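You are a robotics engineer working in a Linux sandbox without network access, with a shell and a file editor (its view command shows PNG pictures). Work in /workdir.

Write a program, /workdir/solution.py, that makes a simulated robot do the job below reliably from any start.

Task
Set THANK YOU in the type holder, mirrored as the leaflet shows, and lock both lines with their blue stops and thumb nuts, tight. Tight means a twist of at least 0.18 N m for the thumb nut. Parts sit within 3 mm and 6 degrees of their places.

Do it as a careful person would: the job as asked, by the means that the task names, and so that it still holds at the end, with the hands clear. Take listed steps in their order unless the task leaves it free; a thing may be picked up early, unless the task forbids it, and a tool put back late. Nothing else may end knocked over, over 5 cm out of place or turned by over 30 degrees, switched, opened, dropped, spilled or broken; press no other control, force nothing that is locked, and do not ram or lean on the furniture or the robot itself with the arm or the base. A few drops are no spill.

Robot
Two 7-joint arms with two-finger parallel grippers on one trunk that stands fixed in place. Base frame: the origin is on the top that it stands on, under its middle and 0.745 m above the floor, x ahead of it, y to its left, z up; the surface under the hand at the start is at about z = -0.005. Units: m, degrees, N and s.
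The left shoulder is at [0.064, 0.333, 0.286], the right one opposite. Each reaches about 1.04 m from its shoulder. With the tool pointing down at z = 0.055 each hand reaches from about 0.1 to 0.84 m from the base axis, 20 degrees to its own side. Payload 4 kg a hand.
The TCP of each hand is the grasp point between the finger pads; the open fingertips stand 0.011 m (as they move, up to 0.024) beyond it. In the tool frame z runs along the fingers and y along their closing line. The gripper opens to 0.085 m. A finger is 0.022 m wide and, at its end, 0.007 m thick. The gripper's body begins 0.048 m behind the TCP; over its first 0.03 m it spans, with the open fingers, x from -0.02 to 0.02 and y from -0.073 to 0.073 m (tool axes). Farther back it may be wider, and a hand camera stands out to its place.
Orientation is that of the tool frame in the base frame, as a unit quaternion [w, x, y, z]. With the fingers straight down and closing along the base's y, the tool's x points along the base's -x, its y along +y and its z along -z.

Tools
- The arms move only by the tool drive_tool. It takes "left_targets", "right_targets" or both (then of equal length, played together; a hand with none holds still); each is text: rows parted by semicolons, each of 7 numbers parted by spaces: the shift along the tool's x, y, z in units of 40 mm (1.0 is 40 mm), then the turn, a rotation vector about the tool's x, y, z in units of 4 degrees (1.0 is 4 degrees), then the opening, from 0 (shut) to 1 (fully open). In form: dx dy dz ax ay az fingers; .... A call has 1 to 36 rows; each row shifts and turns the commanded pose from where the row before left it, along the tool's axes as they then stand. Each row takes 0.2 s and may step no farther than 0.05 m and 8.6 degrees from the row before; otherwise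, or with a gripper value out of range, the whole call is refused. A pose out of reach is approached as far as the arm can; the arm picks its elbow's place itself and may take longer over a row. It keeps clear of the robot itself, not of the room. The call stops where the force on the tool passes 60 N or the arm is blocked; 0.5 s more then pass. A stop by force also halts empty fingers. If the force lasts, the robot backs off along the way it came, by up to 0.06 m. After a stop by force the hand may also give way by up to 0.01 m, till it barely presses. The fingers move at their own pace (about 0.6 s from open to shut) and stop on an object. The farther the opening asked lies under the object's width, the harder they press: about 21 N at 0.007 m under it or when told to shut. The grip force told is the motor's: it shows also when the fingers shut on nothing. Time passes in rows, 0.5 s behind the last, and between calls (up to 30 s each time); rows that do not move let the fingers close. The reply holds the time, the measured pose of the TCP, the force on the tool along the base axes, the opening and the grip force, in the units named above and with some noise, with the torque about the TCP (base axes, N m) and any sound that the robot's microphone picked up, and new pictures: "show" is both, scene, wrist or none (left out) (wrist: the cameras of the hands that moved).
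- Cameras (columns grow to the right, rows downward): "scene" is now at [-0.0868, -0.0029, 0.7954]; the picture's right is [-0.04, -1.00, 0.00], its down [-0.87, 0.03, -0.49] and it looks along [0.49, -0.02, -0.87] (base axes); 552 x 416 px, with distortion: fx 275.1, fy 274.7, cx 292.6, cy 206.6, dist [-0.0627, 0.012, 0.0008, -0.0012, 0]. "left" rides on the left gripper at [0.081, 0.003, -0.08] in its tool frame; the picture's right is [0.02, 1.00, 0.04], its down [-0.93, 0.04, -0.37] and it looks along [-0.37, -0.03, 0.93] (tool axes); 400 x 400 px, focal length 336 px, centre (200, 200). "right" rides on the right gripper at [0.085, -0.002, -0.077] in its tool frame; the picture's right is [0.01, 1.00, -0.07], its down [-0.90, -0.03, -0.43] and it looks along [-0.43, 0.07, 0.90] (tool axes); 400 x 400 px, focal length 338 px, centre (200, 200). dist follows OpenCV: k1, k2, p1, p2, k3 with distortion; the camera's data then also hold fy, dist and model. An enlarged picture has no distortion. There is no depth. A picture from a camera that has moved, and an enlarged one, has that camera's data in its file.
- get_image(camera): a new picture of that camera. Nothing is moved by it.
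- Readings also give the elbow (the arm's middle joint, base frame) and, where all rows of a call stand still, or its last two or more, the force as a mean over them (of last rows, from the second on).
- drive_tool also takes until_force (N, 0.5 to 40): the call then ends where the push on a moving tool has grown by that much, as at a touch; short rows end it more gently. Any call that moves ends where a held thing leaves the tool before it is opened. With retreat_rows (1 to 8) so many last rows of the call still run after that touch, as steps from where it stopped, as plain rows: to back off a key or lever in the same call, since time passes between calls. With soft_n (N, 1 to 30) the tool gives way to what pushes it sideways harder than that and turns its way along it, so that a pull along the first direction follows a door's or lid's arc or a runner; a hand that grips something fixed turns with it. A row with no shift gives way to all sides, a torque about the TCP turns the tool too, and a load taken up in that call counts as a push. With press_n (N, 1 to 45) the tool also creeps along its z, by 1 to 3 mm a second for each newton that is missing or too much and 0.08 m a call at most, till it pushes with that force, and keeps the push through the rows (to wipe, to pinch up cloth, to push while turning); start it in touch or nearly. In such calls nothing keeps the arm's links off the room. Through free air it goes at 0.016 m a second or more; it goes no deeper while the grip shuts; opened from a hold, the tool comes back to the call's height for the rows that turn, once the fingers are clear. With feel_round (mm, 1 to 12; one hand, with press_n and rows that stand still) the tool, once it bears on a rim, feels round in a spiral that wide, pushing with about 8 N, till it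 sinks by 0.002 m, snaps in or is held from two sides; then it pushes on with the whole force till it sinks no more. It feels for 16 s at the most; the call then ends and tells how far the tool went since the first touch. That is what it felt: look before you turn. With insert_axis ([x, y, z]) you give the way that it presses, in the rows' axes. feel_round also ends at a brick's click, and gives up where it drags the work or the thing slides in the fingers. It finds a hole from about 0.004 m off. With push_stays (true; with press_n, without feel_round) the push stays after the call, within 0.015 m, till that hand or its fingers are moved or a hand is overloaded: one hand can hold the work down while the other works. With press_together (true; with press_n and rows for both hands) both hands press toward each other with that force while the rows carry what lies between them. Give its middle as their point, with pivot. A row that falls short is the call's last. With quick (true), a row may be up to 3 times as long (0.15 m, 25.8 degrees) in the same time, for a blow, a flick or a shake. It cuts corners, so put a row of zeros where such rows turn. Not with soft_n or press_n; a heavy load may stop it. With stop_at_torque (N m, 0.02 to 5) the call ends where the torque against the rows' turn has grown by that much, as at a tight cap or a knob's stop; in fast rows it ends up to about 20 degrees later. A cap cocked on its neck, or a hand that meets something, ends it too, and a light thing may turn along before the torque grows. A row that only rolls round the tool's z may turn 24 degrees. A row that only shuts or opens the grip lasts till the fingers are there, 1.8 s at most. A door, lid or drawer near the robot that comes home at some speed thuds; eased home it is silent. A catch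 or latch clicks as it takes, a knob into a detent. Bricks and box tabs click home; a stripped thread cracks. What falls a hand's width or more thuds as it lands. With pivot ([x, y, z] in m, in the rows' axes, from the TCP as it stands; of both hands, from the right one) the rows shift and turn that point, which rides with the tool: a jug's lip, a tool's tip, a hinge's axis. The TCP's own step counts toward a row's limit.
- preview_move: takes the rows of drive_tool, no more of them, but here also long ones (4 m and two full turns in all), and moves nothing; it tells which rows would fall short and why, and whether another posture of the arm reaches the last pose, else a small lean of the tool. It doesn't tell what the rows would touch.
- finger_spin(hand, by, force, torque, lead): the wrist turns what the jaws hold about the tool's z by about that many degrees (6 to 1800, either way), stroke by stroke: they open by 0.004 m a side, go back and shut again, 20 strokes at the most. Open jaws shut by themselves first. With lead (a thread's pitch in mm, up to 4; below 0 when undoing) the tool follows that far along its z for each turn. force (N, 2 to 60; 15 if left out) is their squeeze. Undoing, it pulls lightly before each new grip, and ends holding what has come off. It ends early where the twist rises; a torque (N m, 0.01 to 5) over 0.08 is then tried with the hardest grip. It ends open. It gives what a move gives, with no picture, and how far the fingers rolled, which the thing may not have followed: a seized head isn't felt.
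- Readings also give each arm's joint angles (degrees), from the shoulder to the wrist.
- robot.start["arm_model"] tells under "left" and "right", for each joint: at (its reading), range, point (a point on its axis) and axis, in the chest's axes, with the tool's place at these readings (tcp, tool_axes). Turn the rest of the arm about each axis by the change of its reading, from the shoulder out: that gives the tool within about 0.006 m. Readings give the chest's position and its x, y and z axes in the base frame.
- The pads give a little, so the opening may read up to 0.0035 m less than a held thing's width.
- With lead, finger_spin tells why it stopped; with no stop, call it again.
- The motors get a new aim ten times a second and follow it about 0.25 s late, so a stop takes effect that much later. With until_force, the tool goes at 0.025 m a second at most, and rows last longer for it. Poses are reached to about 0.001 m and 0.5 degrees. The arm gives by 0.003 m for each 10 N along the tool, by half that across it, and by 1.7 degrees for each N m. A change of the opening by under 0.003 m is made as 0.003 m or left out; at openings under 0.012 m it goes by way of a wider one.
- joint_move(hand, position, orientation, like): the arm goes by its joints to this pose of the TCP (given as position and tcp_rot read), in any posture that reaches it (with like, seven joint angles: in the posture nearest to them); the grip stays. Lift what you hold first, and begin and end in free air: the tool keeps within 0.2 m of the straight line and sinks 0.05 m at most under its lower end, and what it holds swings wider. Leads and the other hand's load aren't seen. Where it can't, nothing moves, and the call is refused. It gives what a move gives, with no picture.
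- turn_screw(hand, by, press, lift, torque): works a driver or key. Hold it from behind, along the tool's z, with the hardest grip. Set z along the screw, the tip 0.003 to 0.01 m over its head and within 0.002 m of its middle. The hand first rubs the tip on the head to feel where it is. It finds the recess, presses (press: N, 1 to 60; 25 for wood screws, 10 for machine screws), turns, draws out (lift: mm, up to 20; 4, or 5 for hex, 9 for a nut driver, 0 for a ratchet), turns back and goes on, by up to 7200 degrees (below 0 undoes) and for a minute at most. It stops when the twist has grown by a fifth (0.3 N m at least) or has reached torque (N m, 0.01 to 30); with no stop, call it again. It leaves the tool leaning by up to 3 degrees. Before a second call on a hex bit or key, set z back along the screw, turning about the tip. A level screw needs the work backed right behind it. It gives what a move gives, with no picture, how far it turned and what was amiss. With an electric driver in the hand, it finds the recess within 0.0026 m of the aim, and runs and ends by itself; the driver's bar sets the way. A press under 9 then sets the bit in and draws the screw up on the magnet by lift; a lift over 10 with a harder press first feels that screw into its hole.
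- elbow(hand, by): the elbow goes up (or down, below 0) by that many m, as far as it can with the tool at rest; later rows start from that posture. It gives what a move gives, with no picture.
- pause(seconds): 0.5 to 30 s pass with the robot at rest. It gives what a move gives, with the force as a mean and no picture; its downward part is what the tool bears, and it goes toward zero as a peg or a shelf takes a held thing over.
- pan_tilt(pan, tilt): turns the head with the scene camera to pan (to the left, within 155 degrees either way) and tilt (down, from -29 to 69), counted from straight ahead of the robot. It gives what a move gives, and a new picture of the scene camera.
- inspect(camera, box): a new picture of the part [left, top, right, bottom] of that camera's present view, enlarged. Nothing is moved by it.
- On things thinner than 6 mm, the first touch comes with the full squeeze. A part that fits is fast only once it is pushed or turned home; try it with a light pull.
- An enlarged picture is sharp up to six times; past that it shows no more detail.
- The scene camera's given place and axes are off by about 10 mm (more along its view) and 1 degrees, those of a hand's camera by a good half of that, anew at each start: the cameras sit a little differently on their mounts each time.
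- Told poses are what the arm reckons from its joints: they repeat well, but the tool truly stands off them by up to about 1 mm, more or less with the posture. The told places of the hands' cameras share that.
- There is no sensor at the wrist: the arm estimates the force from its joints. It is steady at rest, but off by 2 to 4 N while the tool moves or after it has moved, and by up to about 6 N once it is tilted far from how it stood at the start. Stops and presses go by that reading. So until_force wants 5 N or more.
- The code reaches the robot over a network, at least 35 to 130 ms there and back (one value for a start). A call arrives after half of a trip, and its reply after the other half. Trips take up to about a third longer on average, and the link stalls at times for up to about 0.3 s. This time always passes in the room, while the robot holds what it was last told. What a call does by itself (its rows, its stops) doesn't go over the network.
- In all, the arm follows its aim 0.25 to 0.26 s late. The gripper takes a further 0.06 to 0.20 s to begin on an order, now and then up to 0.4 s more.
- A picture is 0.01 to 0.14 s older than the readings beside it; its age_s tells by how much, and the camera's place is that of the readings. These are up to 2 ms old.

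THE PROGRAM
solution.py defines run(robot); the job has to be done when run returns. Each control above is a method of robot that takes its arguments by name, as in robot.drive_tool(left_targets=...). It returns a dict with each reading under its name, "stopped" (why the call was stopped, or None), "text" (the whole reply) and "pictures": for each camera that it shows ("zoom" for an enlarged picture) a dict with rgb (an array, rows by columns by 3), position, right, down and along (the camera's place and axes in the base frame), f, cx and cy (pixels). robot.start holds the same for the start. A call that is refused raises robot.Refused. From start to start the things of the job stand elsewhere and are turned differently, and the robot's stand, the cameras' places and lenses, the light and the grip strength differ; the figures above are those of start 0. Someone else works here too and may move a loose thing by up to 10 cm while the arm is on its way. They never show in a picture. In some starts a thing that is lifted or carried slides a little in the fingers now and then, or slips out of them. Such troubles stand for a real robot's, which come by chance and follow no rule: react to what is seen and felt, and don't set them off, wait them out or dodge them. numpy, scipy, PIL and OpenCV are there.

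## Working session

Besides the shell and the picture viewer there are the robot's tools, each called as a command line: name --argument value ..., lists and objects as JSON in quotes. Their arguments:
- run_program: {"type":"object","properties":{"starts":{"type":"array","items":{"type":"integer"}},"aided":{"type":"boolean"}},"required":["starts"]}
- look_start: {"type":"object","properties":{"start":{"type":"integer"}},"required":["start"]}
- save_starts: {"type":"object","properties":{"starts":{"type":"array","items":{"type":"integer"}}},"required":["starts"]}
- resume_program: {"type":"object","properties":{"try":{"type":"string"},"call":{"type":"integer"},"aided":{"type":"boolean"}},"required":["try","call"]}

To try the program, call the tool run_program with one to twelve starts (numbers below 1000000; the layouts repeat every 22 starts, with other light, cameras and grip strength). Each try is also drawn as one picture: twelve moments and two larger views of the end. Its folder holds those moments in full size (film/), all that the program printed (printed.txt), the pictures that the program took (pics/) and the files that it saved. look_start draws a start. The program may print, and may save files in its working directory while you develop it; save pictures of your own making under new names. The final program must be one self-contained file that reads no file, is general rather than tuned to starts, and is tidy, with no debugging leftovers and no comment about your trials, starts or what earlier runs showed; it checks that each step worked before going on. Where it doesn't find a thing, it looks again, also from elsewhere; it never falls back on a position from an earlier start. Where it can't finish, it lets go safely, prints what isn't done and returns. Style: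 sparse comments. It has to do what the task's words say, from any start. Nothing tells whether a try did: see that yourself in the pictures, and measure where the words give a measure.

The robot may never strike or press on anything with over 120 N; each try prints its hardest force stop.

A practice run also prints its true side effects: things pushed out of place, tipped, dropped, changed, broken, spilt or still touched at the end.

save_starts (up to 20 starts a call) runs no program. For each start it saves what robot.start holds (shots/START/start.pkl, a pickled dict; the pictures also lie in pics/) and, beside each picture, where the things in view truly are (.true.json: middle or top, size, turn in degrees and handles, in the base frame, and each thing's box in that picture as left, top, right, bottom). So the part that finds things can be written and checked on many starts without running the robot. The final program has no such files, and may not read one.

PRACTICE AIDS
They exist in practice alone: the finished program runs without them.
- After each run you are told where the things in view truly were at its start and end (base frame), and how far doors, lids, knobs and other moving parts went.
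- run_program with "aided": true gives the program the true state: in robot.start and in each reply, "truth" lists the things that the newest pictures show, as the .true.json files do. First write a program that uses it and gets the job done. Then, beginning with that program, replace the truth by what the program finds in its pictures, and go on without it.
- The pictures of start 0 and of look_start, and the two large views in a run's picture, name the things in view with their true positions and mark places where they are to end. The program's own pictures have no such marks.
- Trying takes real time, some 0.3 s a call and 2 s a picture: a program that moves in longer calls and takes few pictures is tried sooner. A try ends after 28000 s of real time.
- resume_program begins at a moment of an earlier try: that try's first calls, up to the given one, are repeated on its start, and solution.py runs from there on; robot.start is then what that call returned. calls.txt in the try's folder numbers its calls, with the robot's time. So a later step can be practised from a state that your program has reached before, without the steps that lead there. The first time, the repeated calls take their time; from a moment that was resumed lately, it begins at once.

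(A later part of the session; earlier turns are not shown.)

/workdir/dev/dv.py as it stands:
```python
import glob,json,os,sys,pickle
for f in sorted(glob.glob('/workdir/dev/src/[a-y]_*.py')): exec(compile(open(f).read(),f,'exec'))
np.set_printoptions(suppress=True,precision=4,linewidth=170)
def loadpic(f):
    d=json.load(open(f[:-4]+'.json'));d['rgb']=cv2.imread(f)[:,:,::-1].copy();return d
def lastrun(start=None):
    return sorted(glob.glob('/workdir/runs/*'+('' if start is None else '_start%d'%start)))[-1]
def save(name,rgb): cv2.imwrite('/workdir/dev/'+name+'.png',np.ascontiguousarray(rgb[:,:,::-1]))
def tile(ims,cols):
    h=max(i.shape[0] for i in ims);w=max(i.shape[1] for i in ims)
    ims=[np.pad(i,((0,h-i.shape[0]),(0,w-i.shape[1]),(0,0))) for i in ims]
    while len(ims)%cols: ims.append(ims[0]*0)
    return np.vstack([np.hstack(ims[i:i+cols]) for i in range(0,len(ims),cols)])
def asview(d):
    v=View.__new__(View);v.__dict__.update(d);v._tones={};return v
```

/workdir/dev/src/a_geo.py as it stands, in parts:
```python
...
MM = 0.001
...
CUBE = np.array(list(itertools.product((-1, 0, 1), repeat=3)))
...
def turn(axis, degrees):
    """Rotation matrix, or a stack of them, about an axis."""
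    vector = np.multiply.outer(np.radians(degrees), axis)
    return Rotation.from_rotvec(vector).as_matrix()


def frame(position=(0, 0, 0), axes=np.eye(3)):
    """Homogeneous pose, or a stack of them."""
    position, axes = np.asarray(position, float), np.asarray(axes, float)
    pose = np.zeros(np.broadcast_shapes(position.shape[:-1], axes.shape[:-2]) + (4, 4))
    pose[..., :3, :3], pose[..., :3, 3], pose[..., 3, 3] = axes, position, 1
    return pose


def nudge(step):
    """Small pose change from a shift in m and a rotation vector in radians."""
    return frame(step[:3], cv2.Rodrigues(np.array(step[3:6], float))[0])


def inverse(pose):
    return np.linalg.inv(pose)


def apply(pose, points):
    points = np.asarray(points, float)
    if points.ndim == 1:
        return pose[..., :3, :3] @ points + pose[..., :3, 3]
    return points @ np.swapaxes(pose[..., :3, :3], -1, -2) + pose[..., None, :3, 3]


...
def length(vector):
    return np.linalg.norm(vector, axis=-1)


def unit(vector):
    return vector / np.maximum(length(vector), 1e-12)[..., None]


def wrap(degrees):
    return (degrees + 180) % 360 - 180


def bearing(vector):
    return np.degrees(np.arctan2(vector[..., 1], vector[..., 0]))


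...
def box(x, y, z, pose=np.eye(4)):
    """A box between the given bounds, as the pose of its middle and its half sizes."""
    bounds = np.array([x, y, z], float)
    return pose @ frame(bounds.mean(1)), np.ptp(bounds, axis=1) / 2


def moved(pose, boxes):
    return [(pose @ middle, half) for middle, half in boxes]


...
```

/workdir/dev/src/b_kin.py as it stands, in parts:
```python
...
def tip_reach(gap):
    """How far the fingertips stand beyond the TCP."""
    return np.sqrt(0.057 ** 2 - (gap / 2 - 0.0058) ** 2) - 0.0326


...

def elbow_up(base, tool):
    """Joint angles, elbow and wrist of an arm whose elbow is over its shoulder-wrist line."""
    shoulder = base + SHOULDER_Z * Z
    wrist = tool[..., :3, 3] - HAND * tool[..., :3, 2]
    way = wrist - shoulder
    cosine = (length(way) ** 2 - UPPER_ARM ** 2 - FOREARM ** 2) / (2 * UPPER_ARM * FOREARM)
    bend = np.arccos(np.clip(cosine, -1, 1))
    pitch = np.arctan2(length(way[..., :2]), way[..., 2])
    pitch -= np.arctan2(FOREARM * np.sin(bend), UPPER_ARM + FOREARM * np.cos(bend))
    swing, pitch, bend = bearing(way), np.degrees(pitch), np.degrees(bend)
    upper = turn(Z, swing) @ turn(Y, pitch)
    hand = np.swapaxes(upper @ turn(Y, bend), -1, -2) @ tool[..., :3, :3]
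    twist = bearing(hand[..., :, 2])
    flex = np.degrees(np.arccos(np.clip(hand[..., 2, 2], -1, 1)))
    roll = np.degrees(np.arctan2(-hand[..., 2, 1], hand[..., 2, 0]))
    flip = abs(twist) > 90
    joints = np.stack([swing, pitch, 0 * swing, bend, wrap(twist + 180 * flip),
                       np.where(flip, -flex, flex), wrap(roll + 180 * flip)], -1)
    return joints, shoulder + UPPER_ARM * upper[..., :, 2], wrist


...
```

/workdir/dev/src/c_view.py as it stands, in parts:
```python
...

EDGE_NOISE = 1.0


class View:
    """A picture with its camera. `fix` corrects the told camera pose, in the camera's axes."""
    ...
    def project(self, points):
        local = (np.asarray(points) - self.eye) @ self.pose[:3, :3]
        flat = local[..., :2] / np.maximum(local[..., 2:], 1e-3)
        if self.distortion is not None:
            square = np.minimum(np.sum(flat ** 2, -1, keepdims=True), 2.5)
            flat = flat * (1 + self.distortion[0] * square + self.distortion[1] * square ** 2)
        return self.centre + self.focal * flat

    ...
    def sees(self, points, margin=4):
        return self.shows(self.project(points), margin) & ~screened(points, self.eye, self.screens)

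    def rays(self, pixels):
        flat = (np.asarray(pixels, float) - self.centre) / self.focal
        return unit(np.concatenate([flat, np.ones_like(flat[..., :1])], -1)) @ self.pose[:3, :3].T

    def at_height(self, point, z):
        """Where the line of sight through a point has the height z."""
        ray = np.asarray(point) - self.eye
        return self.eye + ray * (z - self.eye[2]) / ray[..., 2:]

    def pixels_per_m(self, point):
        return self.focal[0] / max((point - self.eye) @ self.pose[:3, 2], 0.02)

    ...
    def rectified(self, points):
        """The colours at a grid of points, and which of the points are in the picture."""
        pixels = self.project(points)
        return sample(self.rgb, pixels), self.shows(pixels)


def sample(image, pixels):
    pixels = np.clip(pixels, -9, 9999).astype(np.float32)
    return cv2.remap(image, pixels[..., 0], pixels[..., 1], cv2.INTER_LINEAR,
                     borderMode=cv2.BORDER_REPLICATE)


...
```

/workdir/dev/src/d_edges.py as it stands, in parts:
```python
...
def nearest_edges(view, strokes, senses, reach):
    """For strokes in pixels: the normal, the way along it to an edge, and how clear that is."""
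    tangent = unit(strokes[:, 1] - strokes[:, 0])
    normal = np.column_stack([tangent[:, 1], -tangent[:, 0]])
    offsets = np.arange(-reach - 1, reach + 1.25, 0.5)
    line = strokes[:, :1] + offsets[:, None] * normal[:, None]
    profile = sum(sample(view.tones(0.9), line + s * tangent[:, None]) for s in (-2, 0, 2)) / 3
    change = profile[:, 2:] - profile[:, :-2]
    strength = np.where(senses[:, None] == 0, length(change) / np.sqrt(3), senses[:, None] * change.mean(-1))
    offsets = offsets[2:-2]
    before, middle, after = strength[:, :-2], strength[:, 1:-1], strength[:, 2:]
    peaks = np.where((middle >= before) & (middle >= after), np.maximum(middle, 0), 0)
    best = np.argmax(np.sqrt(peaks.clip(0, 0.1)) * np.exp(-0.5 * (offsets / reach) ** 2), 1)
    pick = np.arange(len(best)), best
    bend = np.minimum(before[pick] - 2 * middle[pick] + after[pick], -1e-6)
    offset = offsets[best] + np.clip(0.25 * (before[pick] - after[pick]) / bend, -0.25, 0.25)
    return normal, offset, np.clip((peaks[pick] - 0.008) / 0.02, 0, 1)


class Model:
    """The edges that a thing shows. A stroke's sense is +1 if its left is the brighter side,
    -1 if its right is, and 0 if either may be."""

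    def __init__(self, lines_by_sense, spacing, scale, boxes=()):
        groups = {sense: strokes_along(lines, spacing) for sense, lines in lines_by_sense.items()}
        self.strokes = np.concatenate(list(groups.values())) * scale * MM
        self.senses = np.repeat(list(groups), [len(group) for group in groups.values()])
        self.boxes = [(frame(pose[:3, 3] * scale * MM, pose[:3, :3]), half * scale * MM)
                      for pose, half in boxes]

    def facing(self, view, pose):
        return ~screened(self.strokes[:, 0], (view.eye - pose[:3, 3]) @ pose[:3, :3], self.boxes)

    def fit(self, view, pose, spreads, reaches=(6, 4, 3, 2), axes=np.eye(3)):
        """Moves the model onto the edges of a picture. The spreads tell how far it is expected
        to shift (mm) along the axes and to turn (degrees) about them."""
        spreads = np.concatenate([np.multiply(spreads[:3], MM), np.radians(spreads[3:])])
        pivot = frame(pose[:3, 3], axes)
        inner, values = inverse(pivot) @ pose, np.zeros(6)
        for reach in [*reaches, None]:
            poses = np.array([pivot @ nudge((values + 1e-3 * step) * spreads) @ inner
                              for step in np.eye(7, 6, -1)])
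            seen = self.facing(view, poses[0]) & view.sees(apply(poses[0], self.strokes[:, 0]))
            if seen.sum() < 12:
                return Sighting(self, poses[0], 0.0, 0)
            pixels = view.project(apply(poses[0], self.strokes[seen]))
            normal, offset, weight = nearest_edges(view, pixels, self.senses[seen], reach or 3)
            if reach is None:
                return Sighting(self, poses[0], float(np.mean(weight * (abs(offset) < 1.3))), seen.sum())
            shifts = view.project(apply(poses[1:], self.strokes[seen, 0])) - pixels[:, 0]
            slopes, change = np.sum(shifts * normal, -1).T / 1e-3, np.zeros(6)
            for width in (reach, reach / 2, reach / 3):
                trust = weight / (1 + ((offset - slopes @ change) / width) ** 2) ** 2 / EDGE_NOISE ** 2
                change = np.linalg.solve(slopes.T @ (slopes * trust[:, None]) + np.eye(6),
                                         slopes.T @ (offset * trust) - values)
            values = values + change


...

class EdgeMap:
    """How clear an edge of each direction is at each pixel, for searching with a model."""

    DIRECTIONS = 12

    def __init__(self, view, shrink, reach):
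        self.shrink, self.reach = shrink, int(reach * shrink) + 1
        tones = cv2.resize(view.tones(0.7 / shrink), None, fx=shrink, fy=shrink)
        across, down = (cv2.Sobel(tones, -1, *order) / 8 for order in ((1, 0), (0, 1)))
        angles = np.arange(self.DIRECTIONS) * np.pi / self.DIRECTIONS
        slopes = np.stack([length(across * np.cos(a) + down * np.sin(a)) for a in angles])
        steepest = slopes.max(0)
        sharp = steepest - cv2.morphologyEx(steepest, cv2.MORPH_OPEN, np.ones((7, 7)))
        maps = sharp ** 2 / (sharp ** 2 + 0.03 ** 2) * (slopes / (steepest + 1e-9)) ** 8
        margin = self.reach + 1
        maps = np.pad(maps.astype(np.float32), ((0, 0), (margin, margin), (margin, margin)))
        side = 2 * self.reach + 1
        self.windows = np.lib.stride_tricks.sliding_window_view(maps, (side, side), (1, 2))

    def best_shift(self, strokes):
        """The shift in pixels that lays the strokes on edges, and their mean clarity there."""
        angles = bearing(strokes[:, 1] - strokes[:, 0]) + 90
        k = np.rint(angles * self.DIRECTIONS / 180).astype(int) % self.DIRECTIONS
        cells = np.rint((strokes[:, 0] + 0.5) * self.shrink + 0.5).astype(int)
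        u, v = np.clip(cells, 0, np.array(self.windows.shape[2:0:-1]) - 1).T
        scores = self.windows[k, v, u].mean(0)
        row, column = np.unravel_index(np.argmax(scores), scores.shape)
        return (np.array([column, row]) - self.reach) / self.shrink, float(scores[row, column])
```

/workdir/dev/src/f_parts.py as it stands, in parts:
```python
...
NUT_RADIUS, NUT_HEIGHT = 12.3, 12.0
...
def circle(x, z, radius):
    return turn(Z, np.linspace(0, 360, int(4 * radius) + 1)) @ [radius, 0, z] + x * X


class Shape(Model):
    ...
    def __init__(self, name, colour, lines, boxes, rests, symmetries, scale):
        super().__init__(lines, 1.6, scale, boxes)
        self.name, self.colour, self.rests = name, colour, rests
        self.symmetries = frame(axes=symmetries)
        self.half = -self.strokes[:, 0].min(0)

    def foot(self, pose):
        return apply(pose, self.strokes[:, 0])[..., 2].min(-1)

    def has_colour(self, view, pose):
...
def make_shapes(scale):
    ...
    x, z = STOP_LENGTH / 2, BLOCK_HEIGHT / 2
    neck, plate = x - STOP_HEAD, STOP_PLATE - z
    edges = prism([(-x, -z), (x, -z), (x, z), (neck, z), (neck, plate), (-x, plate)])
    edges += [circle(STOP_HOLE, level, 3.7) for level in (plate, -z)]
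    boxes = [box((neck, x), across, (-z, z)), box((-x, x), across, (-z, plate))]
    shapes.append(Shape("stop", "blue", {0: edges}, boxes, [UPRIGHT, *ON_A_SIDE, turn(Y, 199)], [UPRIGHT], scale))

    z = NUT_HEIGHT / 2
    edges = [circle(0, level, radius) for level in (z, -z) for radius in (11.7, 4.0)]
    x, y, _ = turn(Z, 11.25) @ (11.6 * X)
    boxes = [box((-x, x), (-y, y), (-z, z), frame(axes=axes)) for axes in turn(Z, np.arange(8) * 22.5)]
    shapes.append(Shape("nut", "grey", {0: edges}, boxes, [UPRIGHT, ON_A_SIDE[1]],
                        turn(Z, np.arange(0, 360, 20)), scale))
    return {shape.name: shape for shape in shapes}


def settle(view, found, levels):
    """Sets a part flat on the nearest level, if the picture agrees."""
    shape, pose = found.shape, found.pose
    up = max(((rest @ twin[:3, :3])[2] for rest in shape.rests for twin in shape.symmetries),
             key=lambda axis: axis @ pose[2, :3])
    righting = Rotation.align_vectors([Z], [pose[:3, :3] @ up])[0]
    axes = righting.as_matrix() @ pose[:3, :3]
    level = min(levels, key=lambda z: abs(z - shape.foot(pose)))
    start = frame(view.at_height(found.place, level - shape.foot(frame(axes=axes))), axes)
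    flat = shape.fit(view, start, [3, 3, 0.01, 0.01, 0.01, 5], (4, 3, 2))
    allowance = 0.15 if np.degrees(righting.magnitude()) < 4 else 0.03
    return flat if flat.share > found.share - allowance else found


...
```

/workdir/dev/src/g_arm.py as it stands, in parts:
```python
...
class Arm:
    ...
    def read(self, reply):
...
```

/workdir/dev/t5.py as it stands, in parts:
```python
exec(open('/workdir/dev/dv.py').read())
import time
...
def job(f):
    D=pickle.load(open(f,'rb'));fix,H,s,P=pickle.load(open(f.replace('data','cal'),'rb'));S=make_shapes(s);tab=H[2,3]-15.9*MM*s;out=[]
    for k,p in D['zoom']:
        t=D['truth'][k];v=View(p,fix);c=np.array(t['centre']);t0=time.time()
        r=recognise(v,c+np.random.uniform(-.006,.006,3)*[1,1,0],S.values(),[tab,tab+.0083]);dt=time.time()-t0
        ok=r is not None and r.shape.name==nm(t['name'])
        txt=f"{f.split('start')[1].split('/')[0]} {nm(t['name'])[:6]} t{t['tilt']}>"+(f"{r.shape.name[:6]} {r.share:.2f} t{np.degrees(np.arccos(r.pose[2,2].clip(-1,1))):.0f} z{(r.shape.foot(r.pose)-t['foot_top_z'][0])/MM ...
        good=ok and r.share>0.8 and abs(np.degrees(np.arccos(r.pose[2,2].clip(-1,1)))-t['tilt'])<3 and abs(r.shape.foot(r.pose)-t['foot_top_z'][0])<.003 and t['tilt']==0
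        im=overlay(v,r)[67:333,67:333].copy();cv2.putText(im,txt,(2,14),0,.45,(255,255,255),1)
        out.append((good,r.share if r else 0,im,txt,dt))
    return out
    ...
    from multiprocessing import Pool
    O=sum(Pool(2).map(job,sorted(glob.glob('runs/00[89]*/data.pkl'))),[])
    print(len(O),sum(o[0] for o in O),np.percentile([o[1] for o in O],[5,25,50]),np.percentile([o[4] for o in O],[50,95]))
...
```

View /workdir/dev/a.png

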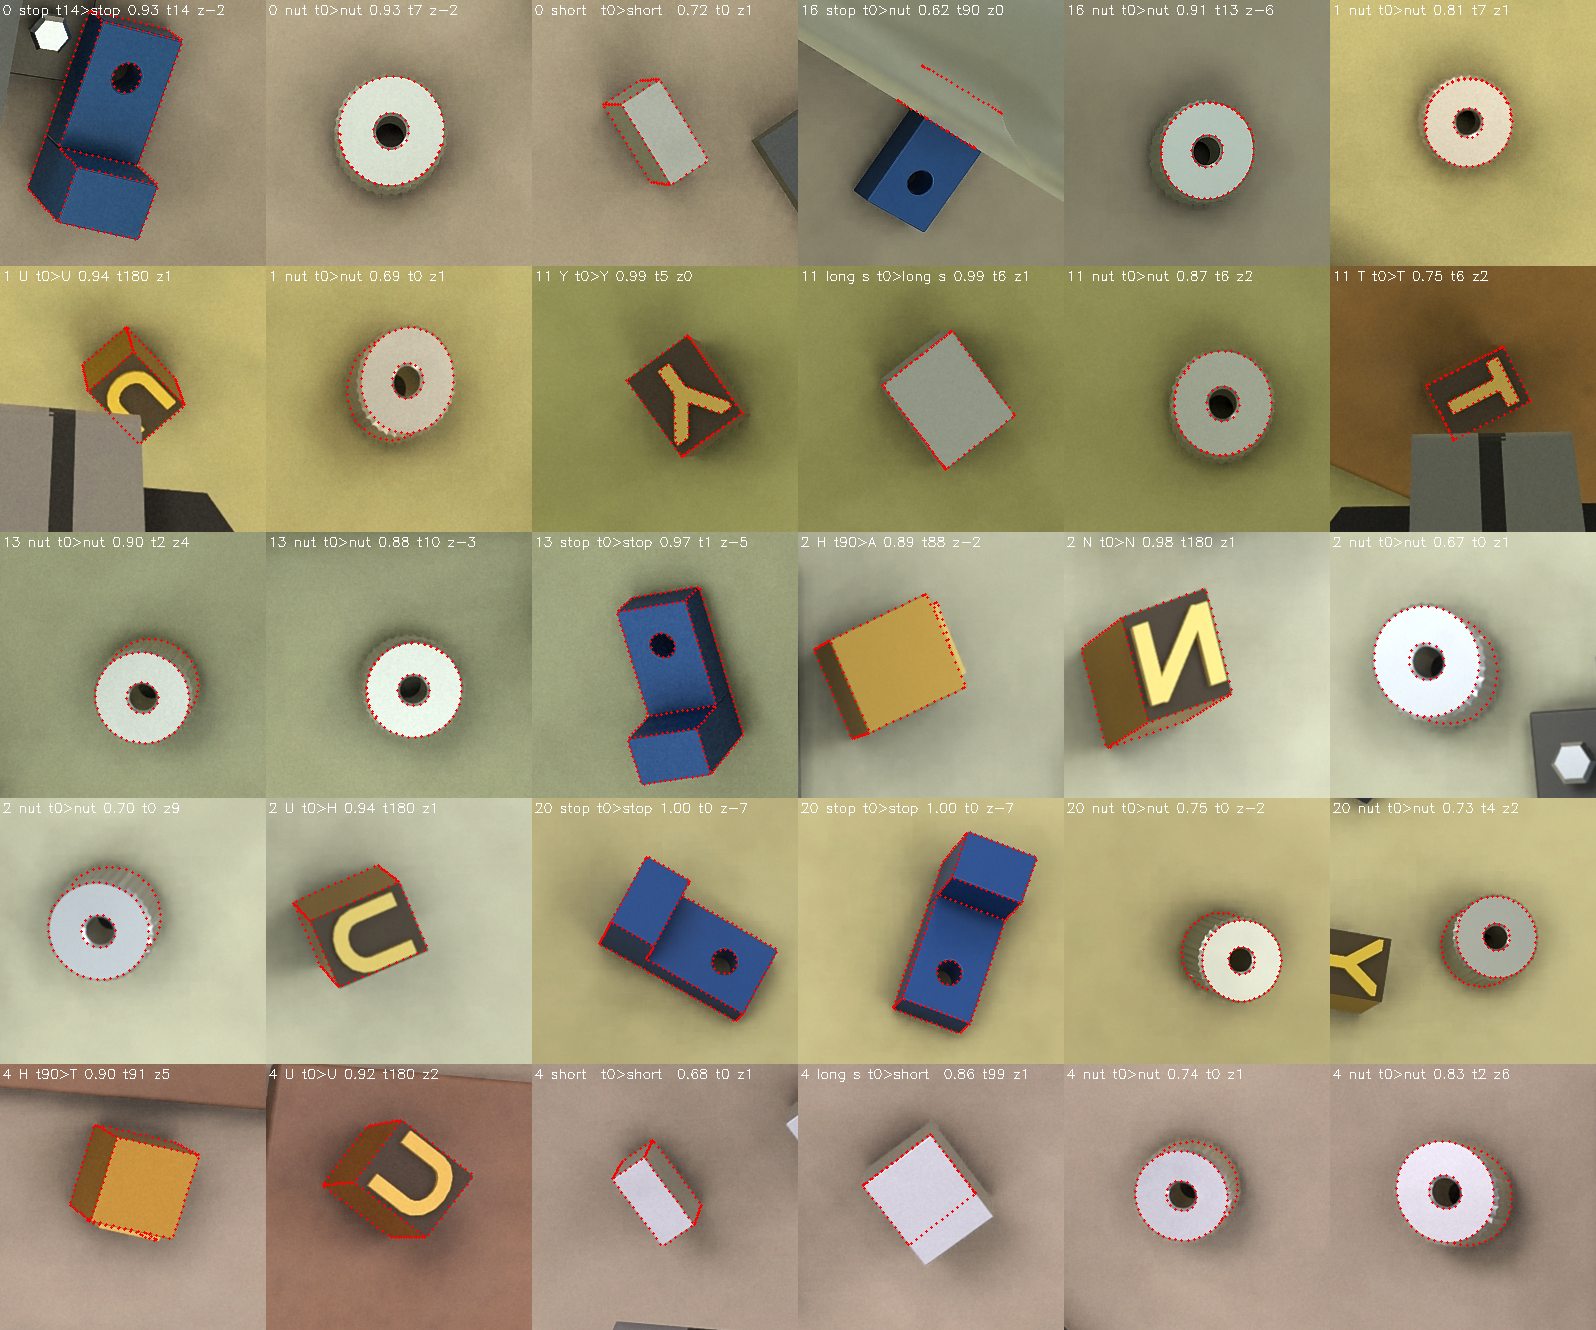

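```bash
cd /workdir; python3 - <<'E'
p='dev/src/d_edges.py';s=open(p).read()
s=s.replace("    return normal, offset, np.clip((peaks[pick] - 0.008) / 0.02, 0, 1)","    return normal, offset, peaks[pick]").replace("and how clear that is","and its contrast")
a=s.index("    def fit(self");b=s.index("class EdgeMap")
s=s[:a]+'''    def match(self, view, pose, reach):
        """The strokes that a picture shows, their pixels, and the edges next to them."""
        seen = self.facing(view, pose) & view.sees(apply(pose, self.strokes[:, 0]))
        seen[:2] |= seen.sum() < 2
        pixels = view.project(apply(pose, self.strokes[seen]))
        return self.strokes[seen, 0], pixels[:, 0], *nearest_edges(view, pixels, self.senses[seen], reach)

    def rate(self, views, pose):
        shares, merit = [], 0.0
        for view in views:
            _, pixels, _, offset, contrast = self.match(view, pose, 3)
            spacing = self.spacing * view.pixels_per_m(pose[:3, 3])
            own = 1 / np.sum(np.clip(1 - length(pixels[:, None] - pixels) / spacing, 0, 1), 1)
            hit = clearness(contrast) * np.clip(2.2 - abs(offset), 0, 1)
            shares.append(own @ hit / max(own.sum(), 20))
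            merit += own @ (hit * np.clip(0.5 + 6 * contrast, 0, 1) - 0.3 * (1 - hit))
        return Sighting(self, pose, min(shares), merit)

    def fit(self, views, pose, spreads, reaches=(6, 4, 3, 2), axes=np.eye(3)):
        """Moves the model onto the edges in the pictures. The spreads tell how far it is
        expected to shift (mm) along the axes and to turn (degrees) about them."""
        spreads = np.concatenate([np.multiply(spreads[:3], MM), np.radians(spreads[3:])])
        pivot = frame(pose[:3, 3], axes)
        inner, values = inverse(pivot) @ pose, np.zeros(6)
        for reach in reaches:
            poses = np.array([pivot @ nudge((values + 1e-3 * step) * spreads) @ inner
                              for step in np.eye(7, 6, -1)])
            equations = []
            for view in views:
                points, pixels, normal, offset, contrast = self.match(view, poses[0], reach)
                slopes = np.sum((view.project(apply(poses[1:], points)) - pixels) * normal, -1).T / 1e-3
                equations.append((slopes, offset, clearness(contrast)))
            slopes, offset, weight = map(np.concatenate, zip(*equations))
            change = np.zeros(6)
            for width in (reach, reach / 2, reach / 3):
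                trust = weight / (1 + ((offset - slopes @ change) / width) ** 2) ** 2
                change = np.linalg.solve(slopes.T @ (slopes * trust[:, None]) + np.eye(6),
                                         slopes.T @ (offset * trust) - values)
            values = values + change
        return self.rate(views, pivot @ nudge(values * spreads) @ inner)


@dataclass(eq=False)
class Sighting:
    """A model at a pose, with the share of it that lies on edges and how much edge it explains."""

    shape: Model
    pose: np.ndarray
    share: float = 1.0
    merit: float = 0.0
    legible: bool = True

    @property
    def place(self):
        return self.pose[:3, 3]


'''+s[b:]
s=s.replace("class Model:",'''def clearness(contrast):
    return np.clip((contrast - 0.006) / 0.016, 0, 1)


class Model:''')
s=s.replace("        self.senses = np.repeat","        self.spacing = spacing * scale * MM\n        self.senses = np.repeat")
open(p,'w').write(s)
p='dev/src/c_view.py';s=open(p).read();s=s.replace("EDGE_NOISE = 1.0\n\n\n","");open(p,'w').write(s)
p='dev/src/f_parts.py';s=open(p).read()
s=s.replace("for level in (z, -z) for radius in (11.7, 4.0)]","for level, radius in ((z, 11.7), (z, 4), (-z, 11.9), (-z, 4))]")
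s=s[:s.index("def settle")]+'''def settle(shape, views, pose, reaches=(7, 7, 5, 4, 3, 2)):
    """Fits a part from a rough pose: flat on a face, unless it clearly leans."""
    up = max(((rest @ twin[:3, :3])[2] for rest in shape.rests for twin in shape.symmetries),
             key=lambda axis: axis @ pose[2, :3])
    righting = Rotation.align_vectors([Z], [pose[:3, :3] @ up])[0].as_matrix()
    flat = shape.fit(views, frame(pose[:3, 3], righting @ pose[:3, :3]), [5, 5, 4, 0, 0, 6], reaches)
    leaning = shape.fit(views, pose, [5, 5, 4, 8, 8, 6], reaches)
    clearly = leaning.merit > 1.1 * flat.merit and up @ leaning.pose[2, :3] < np.cos(np.radians(4))
    return leaning if clearly else flat


def recognise(views, point, shapes, radius=0.016):
    """The part that stands near a point on the table, or None. It is sought in the last picture."""
    view = views[-1]
    density = view.pixels_per_m(point)
    edges = EdgeMap(view, min(1.0, 1300 / density), radius * density)

    def guesses(shape, rest):
        repeats = sum(rest[2] @ twin[:3, :3] @ rest[2] > 0.99 for twin in shape.symmetries)
        tried = []
        for pose in frame(point, turn(Z, np.arange(0, 360 / repeats, 6)) @ rest):
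            strokes = shape.strokes[shape.facing(view, pose)]
            shift, clarity = edges.best_shift(view.project(apply(pose, strokes)))
            pose[:3, 3] = view.at_height(view.eye + view.rays(view.project(point) + shift), point[2])
            tried.append(((clarity - 0.15) * len(strokes) ** 0.4, shape, pose))
        scores = np.array([guess[0] for guess in tried])
        peaks = np.flatnonzero(scores >= ndimage.maximum_filter1d(scores, 5, mode="wrap"))
        return [tried[k] for k in peaks if shape.has_colour(view, tried[k][2])]

    found = []
    for rests, number in ((slice(1), 6), (slice(1, None), 24)):
        ranked = sorted((guess for shape in shapes for rest in shape.rests[rests]
                         for guess in guesses(shape, rest)), key=lambda guess: -guess[0])
        for _, shape, pose in ranked[:number]:
            part = settle(shape, [view], pose)
            if shape.has_colour(view, part.pose) and abs(part.place[2] - point[2]) < 0.025:
                found.append(part)
        best = max(found, key=lambda part: part.merit * (1 + 0.05 * (part.pose[2, 2] > 0.99)), default=None)
        if best and best.share > 0.88:
            break
    if not best or best.share < 0.58:
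        return None
    best.legible = best.shape.colour != "brass" or unit(view.eye - best.place) @ best.pose[:3, 2] > 0.3
    return best
'''
s=s.replace('''def recognise(views, point, shapes, radius=0.016):
    """The part that stands near a point on the table, or None. It is sought in the last picture."""
    view = views[-1]
''','''def recognise(view, point, shapes, radius=0.016):
    """The part whose middle is near a point in a close-up, or None."""
''')
open(p,'w').write(s)
p='dev/t5.py';s=open(p).read()
s=s.replace("recognise(v,c+np.random.uniform(-.006,.006,3)*[1,1,0],S.values(),[tab,tab+.0083])","recognise(v,v.at_height(c+np.random.uniform(-.006,.006,3)*[1,1,0],tab+.012),S.values())")
s=s.replace("r.share>0.8 ","r.share>0.7 ").replace("<.003","<.007").replace("{r.share:.2f}","{r.share:.2f} m{r.merit:.0f}").replace("[:30],6","[:18],6")
open(p,'w').write(s)
E
OMP_NUM_THREADS=1 python3 dev/t5.py
```

```text
130 118 [0.7274 0.9225 0.9687] [0.203  0.9832]
```

View /workdir/dev/a.png

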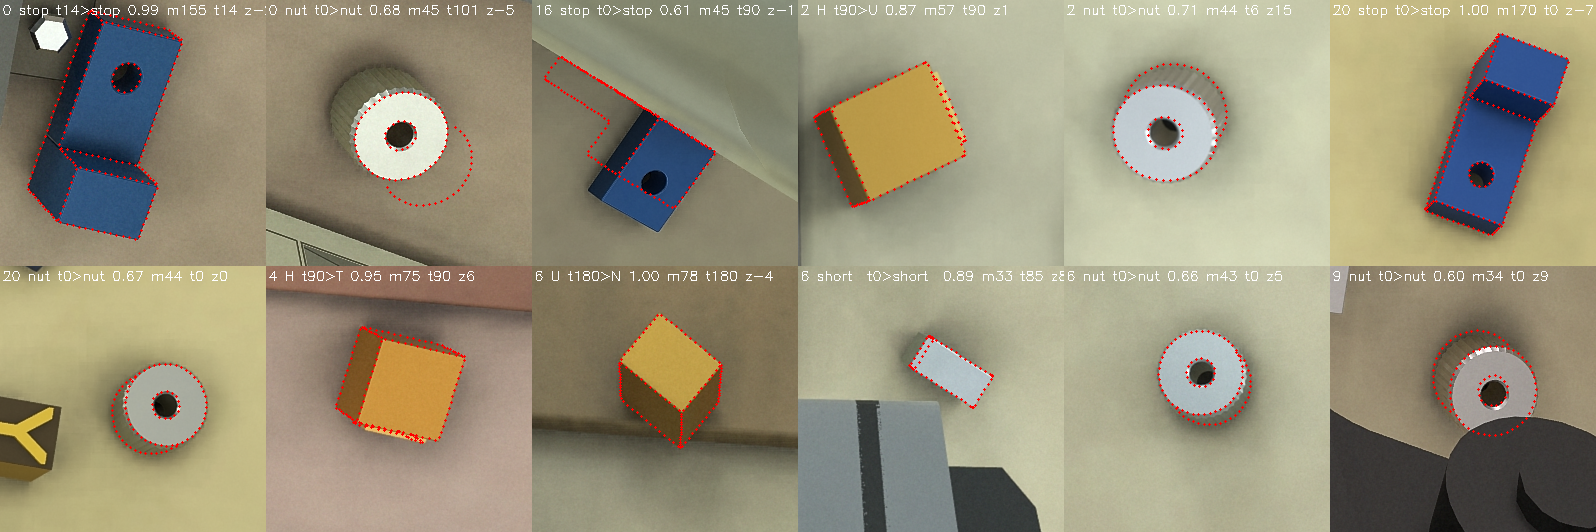

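```bash
cd /workdir; python3 - <<'E'
p='dev/src/f_parts.py';s=open(p).read()
s=s.replace("for level, radius in ((z, 11.7), (z, 4), (-z, 11.9), (-z, 4))]","for level in (z, -z) for radius in (11.7, 3.9)]")
s=s.replace("(11.6 * X)","(NUT_RADIUS * X)")
s=s.replace("self.half = -self.strokes[:, 0].min(0)","self.hull = np.concatenate([apply(middle, half * CUBE) for middle, half in self.boxes])\n        self.half = self.hull.max(0)")
s=s.replace("return apply(pose, self.strokes[:, 0])[..., 2].min(-1)","return apply(pose, self.hull)[..., 2].min(-1)")
s=s[:s.index("def recognise")]+'''def recognise(views, point, shapes, expected=None):
    """The part whose middle is near a point in close-ups, or None."""
    view = views[0]
    edges = EdgeMap(view, point, 16 * MM)

    def guesses(shape, rest):
        repeats = sum(rest[2] @ twin[:3, :3] @ rest[2] > 0.99 for twin in shape.symmetries)
        poses = frame(point, turn(Z, np.arange(0, 360 / repeats, 6)) @ rest)
        tried = [edges.slide(shape, pose) for pose in poses]
        merits = np.array([guess.merit for guess in tried])
        peaks = np.flatnonzero(merits >= ndimage.maximum_filter1d(merits, 5, mode="wrap"))
        return [tried[k] for k in peaks if shape.has_colour(view, tried[k].pose)]

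    def fitted(guess, favour=1.0):
        part = settle(guess.shape, [view], guess.pose)
        if len(views) > 1:
            part = settle(guess.shape, views, part.pose)
        part.merit *= favour * (1.12 if part.pose[2, 2] > 0.99 else 1)
        part.legible = part.shape.colour != "brass" or unit(view.eye - part.place) @ part.pose[:3, 2] > 0.3
        likely = part.shape.has_colour(view, part.pose) and abs(part.place[2] - point[2]) < 25 * MM
        return [part] if likely else []

    found = []
    if expected:
        found = fitted(edges.slide(expected.shape, expected.pose), 1.1)
        for part in found:
            part.legible |= expected.legible
    for rests, number in ((slice(1), 6), (slice(1, None), 24)):
        if found and max(found, key=merit_of).share > 0.9:
            break
        ranked = [guess for shape in shapes for rest in shape.rests[rests] for guess in guesses(shape, rest)]
        for guess in sorted(ranked, key=merit_of)[-number:]:
            found += fitted(guess)
    best = max(found, key=merit_of, default=None)
    return best if best and best.share > 0.62 else None
'''
open(p,'w').write(s)
p='dev/src/d_edges.py';s=open(p).read()
s=s[:s.index("class EdgeMap")]+'''def merit_of(sighting):
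    return sighting.merit


class EdgeMap:
    """How clear an edge of each direction is at each pixel, for searching round a point."""

    DIRECTIONS = 12

    def __init__(self, view, point, radius):
        density = view.pixels_per_m(point)
        self.view, self.shrink = view, min(0.7, 1300 / density)
        self.reach = int(radius * density * self.shrink) + 1
        tones = cv2.resize(view.tones(0.7 / self.shrink), None, fx=self.shrink, fy=self.shrink)
        across, down = (cv2.Sobel(tones, -1, *order) / 8 for order in ((1, 0), (0, 1)))
        angles = np.arange(self.DIRECTIONS) * np.pi / self.DIRECTIONS
        slopes = np.stack([length(across * np.cos(a) + down * np.sin(a)) for a in angles])
        steepest = slopes.max(0)
        sharp = steepest - cv2.morphologyEx(steepest, cv2.MORPH_OPEN, np.ones((7, 7)))
        maps = sharp ** 2 / (sharp ** 2 + 0.03 ** 2) * (slopes / (steepest + 1e-9)) ** 8
        margin, side = self.reach + 1, 2 * self.reach + 1
        maps = np.pad(maps.astype(np.float32), ((0, 0), (margin, margin), (margin, margin)))
        self.windows = np.lib.stride_tricks.sliding_window_view(maps, (side, side), (1, 2))

    def slide(self, shape, pose, normal=Z):
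        """Slides a model within a plane to where it lies on edges best."""
        view, place = self.view, pose[:3, 3]
        strokes = view.project(apply(pose, shape.strokes[shape.facing(view, pose)]))
        angles = bearing(strokes[:, 1] - strokes[:, 0]) + 90
        k = np.rint(angles * self.DIRECTIONS / 180).astype(int) % self.DIRECTIONS
        cells = np.rint((strokes[:, 0] + 0.5) * self.shrink + 0.5).astype(int)
        u, v = np.clip(cells, 0, np.array(self.windows.shape[2:0:-1]) - 1).T
        clarity = self.windows[k, v, u].sum(0) / max(len(k), 1)
        row, column = np.unravel_index(np.argmax(clarity), clarity.shape)
        ray = view.rays(view.project(place) + (np.array([column, row]) - self.reach) / self.shrink)
        place = view.eye + ray * ((place - view.eye) @ normal) / (ray @ normal)
        return Sighting(shape, frame(place, pose[:3, :3]), 0, (clarity.max() - 0.15) * len(k) ** 0.4)
'''
open(p,'w').write(s)
p='dev/src/b_kin.py';s=open(p).read()
s=s.replace("def elbow_up",'''def hand_screens(tool, gap):
    """Boxes round what the hand's camera sees of the gripper."""
    y, tip = gap / 2 + 0.5 * MM, tip_reach(gap)
    side = [box((-0.0115, 0.0115), (y, y + 0.008), (-0.015, tip + MM)),
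            box((-0.011, 0.011), (y, y + 0.016), (-0.025, tip - 0.007)),
            box((-0.021, 0.021), (y - 0.003, y + 0.034), (-0.04, tip - 0.034)),
            box((-0.022, 0.022), (-MM, 0.075), (-0.08, -0.036))]
    return moved(tool, side) + moved(tool @ frame(axes=turn(Z, 180)), side)


def elbow_up''')
open(p,'w').write(s)
E
cat > dev/src/f_room.py <<'E'


# ---------------------------------------------------------------- the surroundings

LEAFLET_LEAN, LEAFLET_ASPECT, BOARD_HEIGHT = 35.0, 0.77, 8.5 * MM


def oddness(view, point):
    """How much each pixel differs from the ground round it."""
    density = view.pixels_per_m(point)
    ground = cv2.medianBlur(view.rgb, 2 * int(0.035 * density) + 1)
    return length(view.tones(0.9) - np.log(ground + np.float32(40)))


def small_things(view, point):
    """Points at the height of the given one where something of a part's size stands out."""
    density = view.pixels_per_m(point)
    mask = np.clip(oddness(view, point) / 0.15 - 0.7, 0, 1)
    bulk = cv2.GaussianBlur(mask, (0, 0), 0.009 * density)
    peaks = (bulk >= ndimage.maximum_filter(bulk, int(0.025 * density))) & (bulk > 0.13)
    pixels = np.argwhere(peaks)[np.argsort(-bulk[peaks]), ::-1]
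    return view.at_height(view.eye + view.rays(pixels), point[2])


def board_cells(view, grid, table_tone):
    """Which points of a grid lie in a wide patch that is browner than the table."""
    red, green, blue = np.moveaxis(sample(view.tones(1.5), view.project(grid)) - table_tone, -1, 0)
    brown = (red - green > 0.08) & (red - blue > 0.1) & view.sees(grid)
    return ndimage.binary_opening(brown, np.ones((7, 7)))


def printed_points(views):
    """Points in space whose marks are recognised in two of the pictures."""
    sift, points = cv2.SIFT_create(contrastThreshold=0.02), [np.zeros((0, 3))]
    marks = [(view, *sift.detectAndCompute(cv2.cvtColor(view.rgb, cv2.COLOR_RGB2GRAY), None)) for view in views]
    for (one, spots, looks), (two, others, likes) in itertools.combinations(marks, 2):
        if min(len(spots), len(others)) < 2 or length(one.eye - two.eye) < 0.04:
            continue
        pairs = [(spots[a.queryIdx].pt, others[a.trainIdx].pt)
                 for a, b in cv2.BFMatcher().knnMatch(looks, likes, k=2) if a.distance < 0.75 * b.distance]
        pairs = np.reshape(pairs, (-1, 2, 2))
        first, second = one.rays(pairs[:, 0]), two.rays(pairs[:, 1])
        normal = np.cross(first, second)
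        reach = np.sum(np.cross(two.eye - one.eye, second) * normal, 1) / np.sum(normal ** 2, 1)
        meet = (abs(unit(normal) @ (two.eye - one.eye)) < 6 * MM) & (reach > 0.16)
        points.append((one.eye + first * reach[:, None])[meet])
    return np.concatenate(points)


def find_leaflet(views, table):
    """The leaflet's frame (in the middle of its foot, x along it, y up the sheet) and width."""
    points = printed_points(views) - table * Z
    points = points[(points[:, 2] > 0.03) & (points[:, 2] < 0.33)]
    if len(points) < 25:
        return None
    sheets = turn(Z, np.arange(0, 360, 1.0)) @ turn(X, 90 - LEAFLET_LEAN)
    depths = sheets[:, :, 2] @ points.T
    middles = np.median(depths, 1, keepdims=True)
    support = np.exp(-((depths - middles) / 0.008) ** 2)
    best = np.argmax(support.sum(1))
    if support[best].sum() < 20:
        return None
    along, up, normal = sheets[best].T
    foot = middles[best] * (normal - up * normal[2] / up[2]) + table * Z
    sheet = frame(foot + along * np.median(points[support[best] > 0.3] @ along), sheets[best])

    step = 2 * MM
    ticks, heights = np.arange(-0.45, 0.45, step), np.arange(0.02, 0.3, step)
    grid = apply(sheet, np.stack([*np.meshgrid(ticks, heights), np.zeros((len(heights), len(ticks)))], -1))
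    slopes = [length(cv2.Sobel(sample(view.tones(0.9), view.project(grid)), -1, 1, 0)) for view in views]
    seen = np.array([view.sees(grid) for view in views])
    clarity = np.sum(np.clip(np.array(slopes) / 0.6, 0, 1) * seen, (0, 1)) / (seen.sum((0, 1)) + 20)
    spans = ticks - ticks[:, None]
    score = (clarity + clarity[:, None] + spans) * (spans > 0.34) * (spans < 0.5)
    left, right = ticks[list(np.unravel_index(np.argmax(score), score.shape))]
    return sheet @ frame((left + right) / 2 * X), right - left


def leaflet_boxes(sheet, width):
    """The sheet, and the stand behind it."""
    half, height = width / 2 + 0.012, width * LEAFLET_ASPECT + 0.015
    flat = sheet @ frame(axes=turn(X, LEAFLET_LEAN - 90))
    return [box((-half, half), (0, height), (-0.012, 0.002), sheet),
            box((-half + 0.012, half - 0.012), (0.005, 0.1), (0, 0.005), flat)]
E
cat > dev/t6.py <<'E'
exec(open('/workdir/dev/dv.py').read())
ims=[]
for f in sorted(glob.glob('runs/00[89]*/data.pkl')):
    D=pickle.load(open(f,'rb'));fix,H,s,P=pickle.load(open(f.replace('data','cal'),'rb'));tab=H[2,3]-15.9*MM*s
    L=min([t for t in D['truth'].values() if t['name']=='leaflet'],key=lambda t:length(t['centre']-H[:3,3]));T=frame([*L['centre'][:2],tab],turn(Z,L['yaw']))@frame([0,-L['size'][1]/2,0])
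    o=f[5:16]
    for fx in(np.eye(4),fix):
        V=[View(p,fx,hand_screens(p['tool'],p['gap'])) for p in D['leaf']]
        r=find_leaflet(V,tab)
        o+=' | '+(f"{(apply(inverse(T),r[0][:3,3])/MM).round()[:2]} yaw {wrap(bearing(r[0][:3,0])-L['yaw']):.0f} w {(r[1]-L['size'][0])/MM:.0f}" if r else 'None')
    print(o,len(V))
    for p in D['survey'][:2]:
        v=View(p,fix,hand_screens(p['tool'],p['gap'])+(leaflet_boxes(*r) if r else []));im=v.rgb.copy()
        c=v.at_height(v.eye+v.pose[:3,2],tab+.012)
        for q in small_things(v,c):
            if v.sees(q+0.015*CUBE*[1,1,0]).all(): cv2.circle(im,tuple(np.rint(v.project(q)).astype(int)),13,(255,0,0),1)
        ims.append(cv2.resize(im,(320,320),interpolation=cv2.INTER_AREA))
save('a',tile(ims,5))
E
python3 dev/t6.py
```

```text
008_start0/ | [  0. -22.] yaw 0 w -9 | [ -2. -26.] yaw 0 w -11 3
008_start16 | [ -8. -24.] yaw -3 w -7 | [ -5. -22.] yaw -3 w -7 3
009_start1/ | [  9. -24.] yaw -2 w -16 | [  9. -24.] yaw 1 w -16 3
009_start11 | [ -7. -13.] yaw -3 w -5 | [ -5. -15.] yaw -1 w -3 3
009_start13 | [ -0. -28.] yaw -0 w -7 | [  5. -23.] yaw -0 w -17 3
009_start2/ | [  2. -24.] yaw 1 w -17 | [ 14. -25.] yaw 2 w -17 3
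009_start20 | [-11. -24.] yaw -2 w 4 | [-65. -15.] yaw -3 w -106 3
009_start4/ | [ 11. -39.] yaw 2 w -35 | [  8. -28.] yaw 0 w -19 3
009_start6/ | [-173.  -14.] yaw 0 w -85 | [-37. -35.] yaw -1 w 47 3
009_start9/ | [ -8. -32.] yaw -2 w -16 | [ -3. -16.] yaw -2 w -2 3
```

View /workdir/dev/a.png

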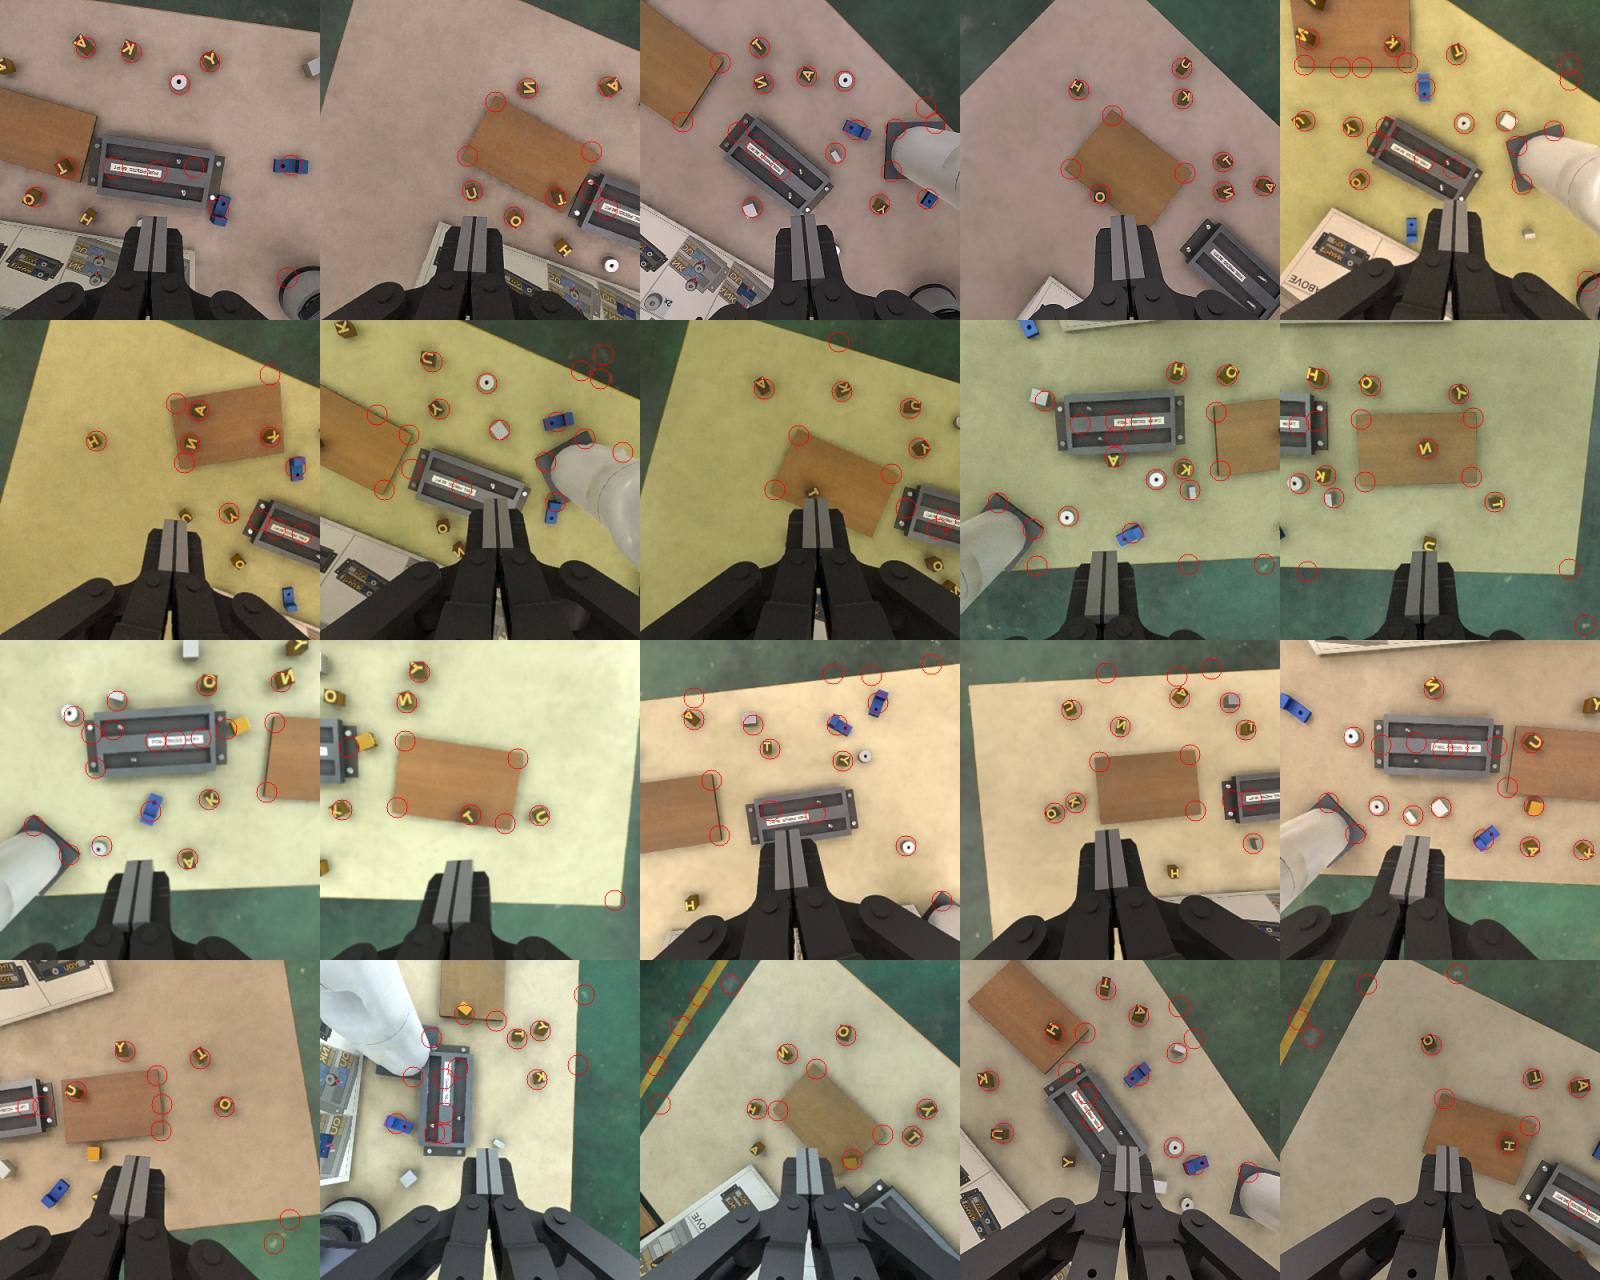

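```bash
cd /workdir; cat > dev/t7.py <<'E'
exec(open('/workdir/dev/dv.py').read())
ims=[]
for f in sorted(glob.glob('runs/00[89]*/data.pkl')):
    D=pickle.load(open(f,'rb'));fix,H,s,P=pickle.load(open(f.replace('data','cal'),'rb'));tab=H[2,3]-15.9*MM*s
    L=min([t for t in D['truth'].values() if t['name']=='leaflet'],key=lambda t:length(t['centre']-H[:3,3]));T=frame([*L['centre'][:2],tab],turn(Z,L['yaw']))@frame([0,-L['size'][1]/2,0])
    V=[View(p,fix,hand_screens(p['tool'],p['gap'])) for p in D['leaf']]
    r=find_leaflet(V,tab);p=printed_points(V);q=apply(inverse(r[0]),p);p=apply(inverse(T),p[(abs(q[:,2])<.02)&(q[:,1]>.02)&(q[:,1]<.4)])
    c=least_squares(lambda c:(p[:,1]-c[0]-c[1]*p[:,2])/.002,[0,.7],loss='cauchy').x
    o=[]
    for pp in D['survey']:
        v=View(pp,fix,hand_screens(pp['tool'],pp['gap']));cc=v.at_height(v.eye+v.pose[:3,2],tab+.012)
        b=cv2.GaussianBlur(np.clip(oddness(v,cc)/0.15-0.7,0,1),(0,0),.009*v.pixels_per_m(cc))
        o+=[sample(b,v.project([[t['centre']]]))[0,0] for t in D['truth'].values() if ('nut' in t['name'] or 'spac' in t['name']) and v.sees(np.array([t['centre']]))[0]]
    print(f[5:16],len(p),'foot',round(c[0]/MM),'lean',np.degrees(np.arctan(c[1])).round(1),L['size'],np.sort(o)[:4])
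    g=apply(r[0],np.stack([*np.meshgrid(np.arange(-.32,.32,.0024),np.arange(.38,-.02,-.0024)),np.zeros((167,267))],-1))
    for v in V: ims.append(v.rectified(g)[0]*v.sees(g)[...,None])
save('a',tile(ims,6))
E
python3 dev/t7.py
```

```text
008_start0/ 499 foot -3 lean 30.1 [0.399, 0.183, 0.252] [0.5835 0.7177 0.8185 0.8495]
008_start16 391 foot -3 lean 29.8 [0.393, 0.18, 0.249] [0.5232 0.5503 0.7351 0.8095]
009_start1/ 455 foot -1 lean 30.2 [0.418, 0.192, 0.264] [0.6797 0.6914 0.6946 0.757 ]
009_start11 210 foot -2 lean 31.4 [0.447, 0.205, 0.282] [0.0259 0.7571 0.8223 0.8593]
009_start13 527 foot -2 lean 30.1 [0.389, 0.178, 0.246] [0.6002 0.6143 0.6318 0.6357]
009_start2/ 989 foot 0 lean 29.7 [0.413, 0.189, 0.261] [0.4991 0.6023 0.7032 0.7187]
009_start20 507 foot 0 lean 29.8 [0.45, 0.206, 0.284] [0.4595 0.5084 0.5497 0.6615]
009_start4/ 651 foot 1 lean 29.7 [0.449, 0.206, 0.284] [0.5503 0.6542 0.6751 0.7505]
009_start6/ 398 foot -6 lean 30.3 [0.445, 0.204, 0.281] [0.6325 0.6431 0.6658 0.7027]
009_start9/ 324 foot 0 lean 29.6 [0.388, 0.178, 0.245] [0.606  0.6588 0.7298 0.748 ]
```

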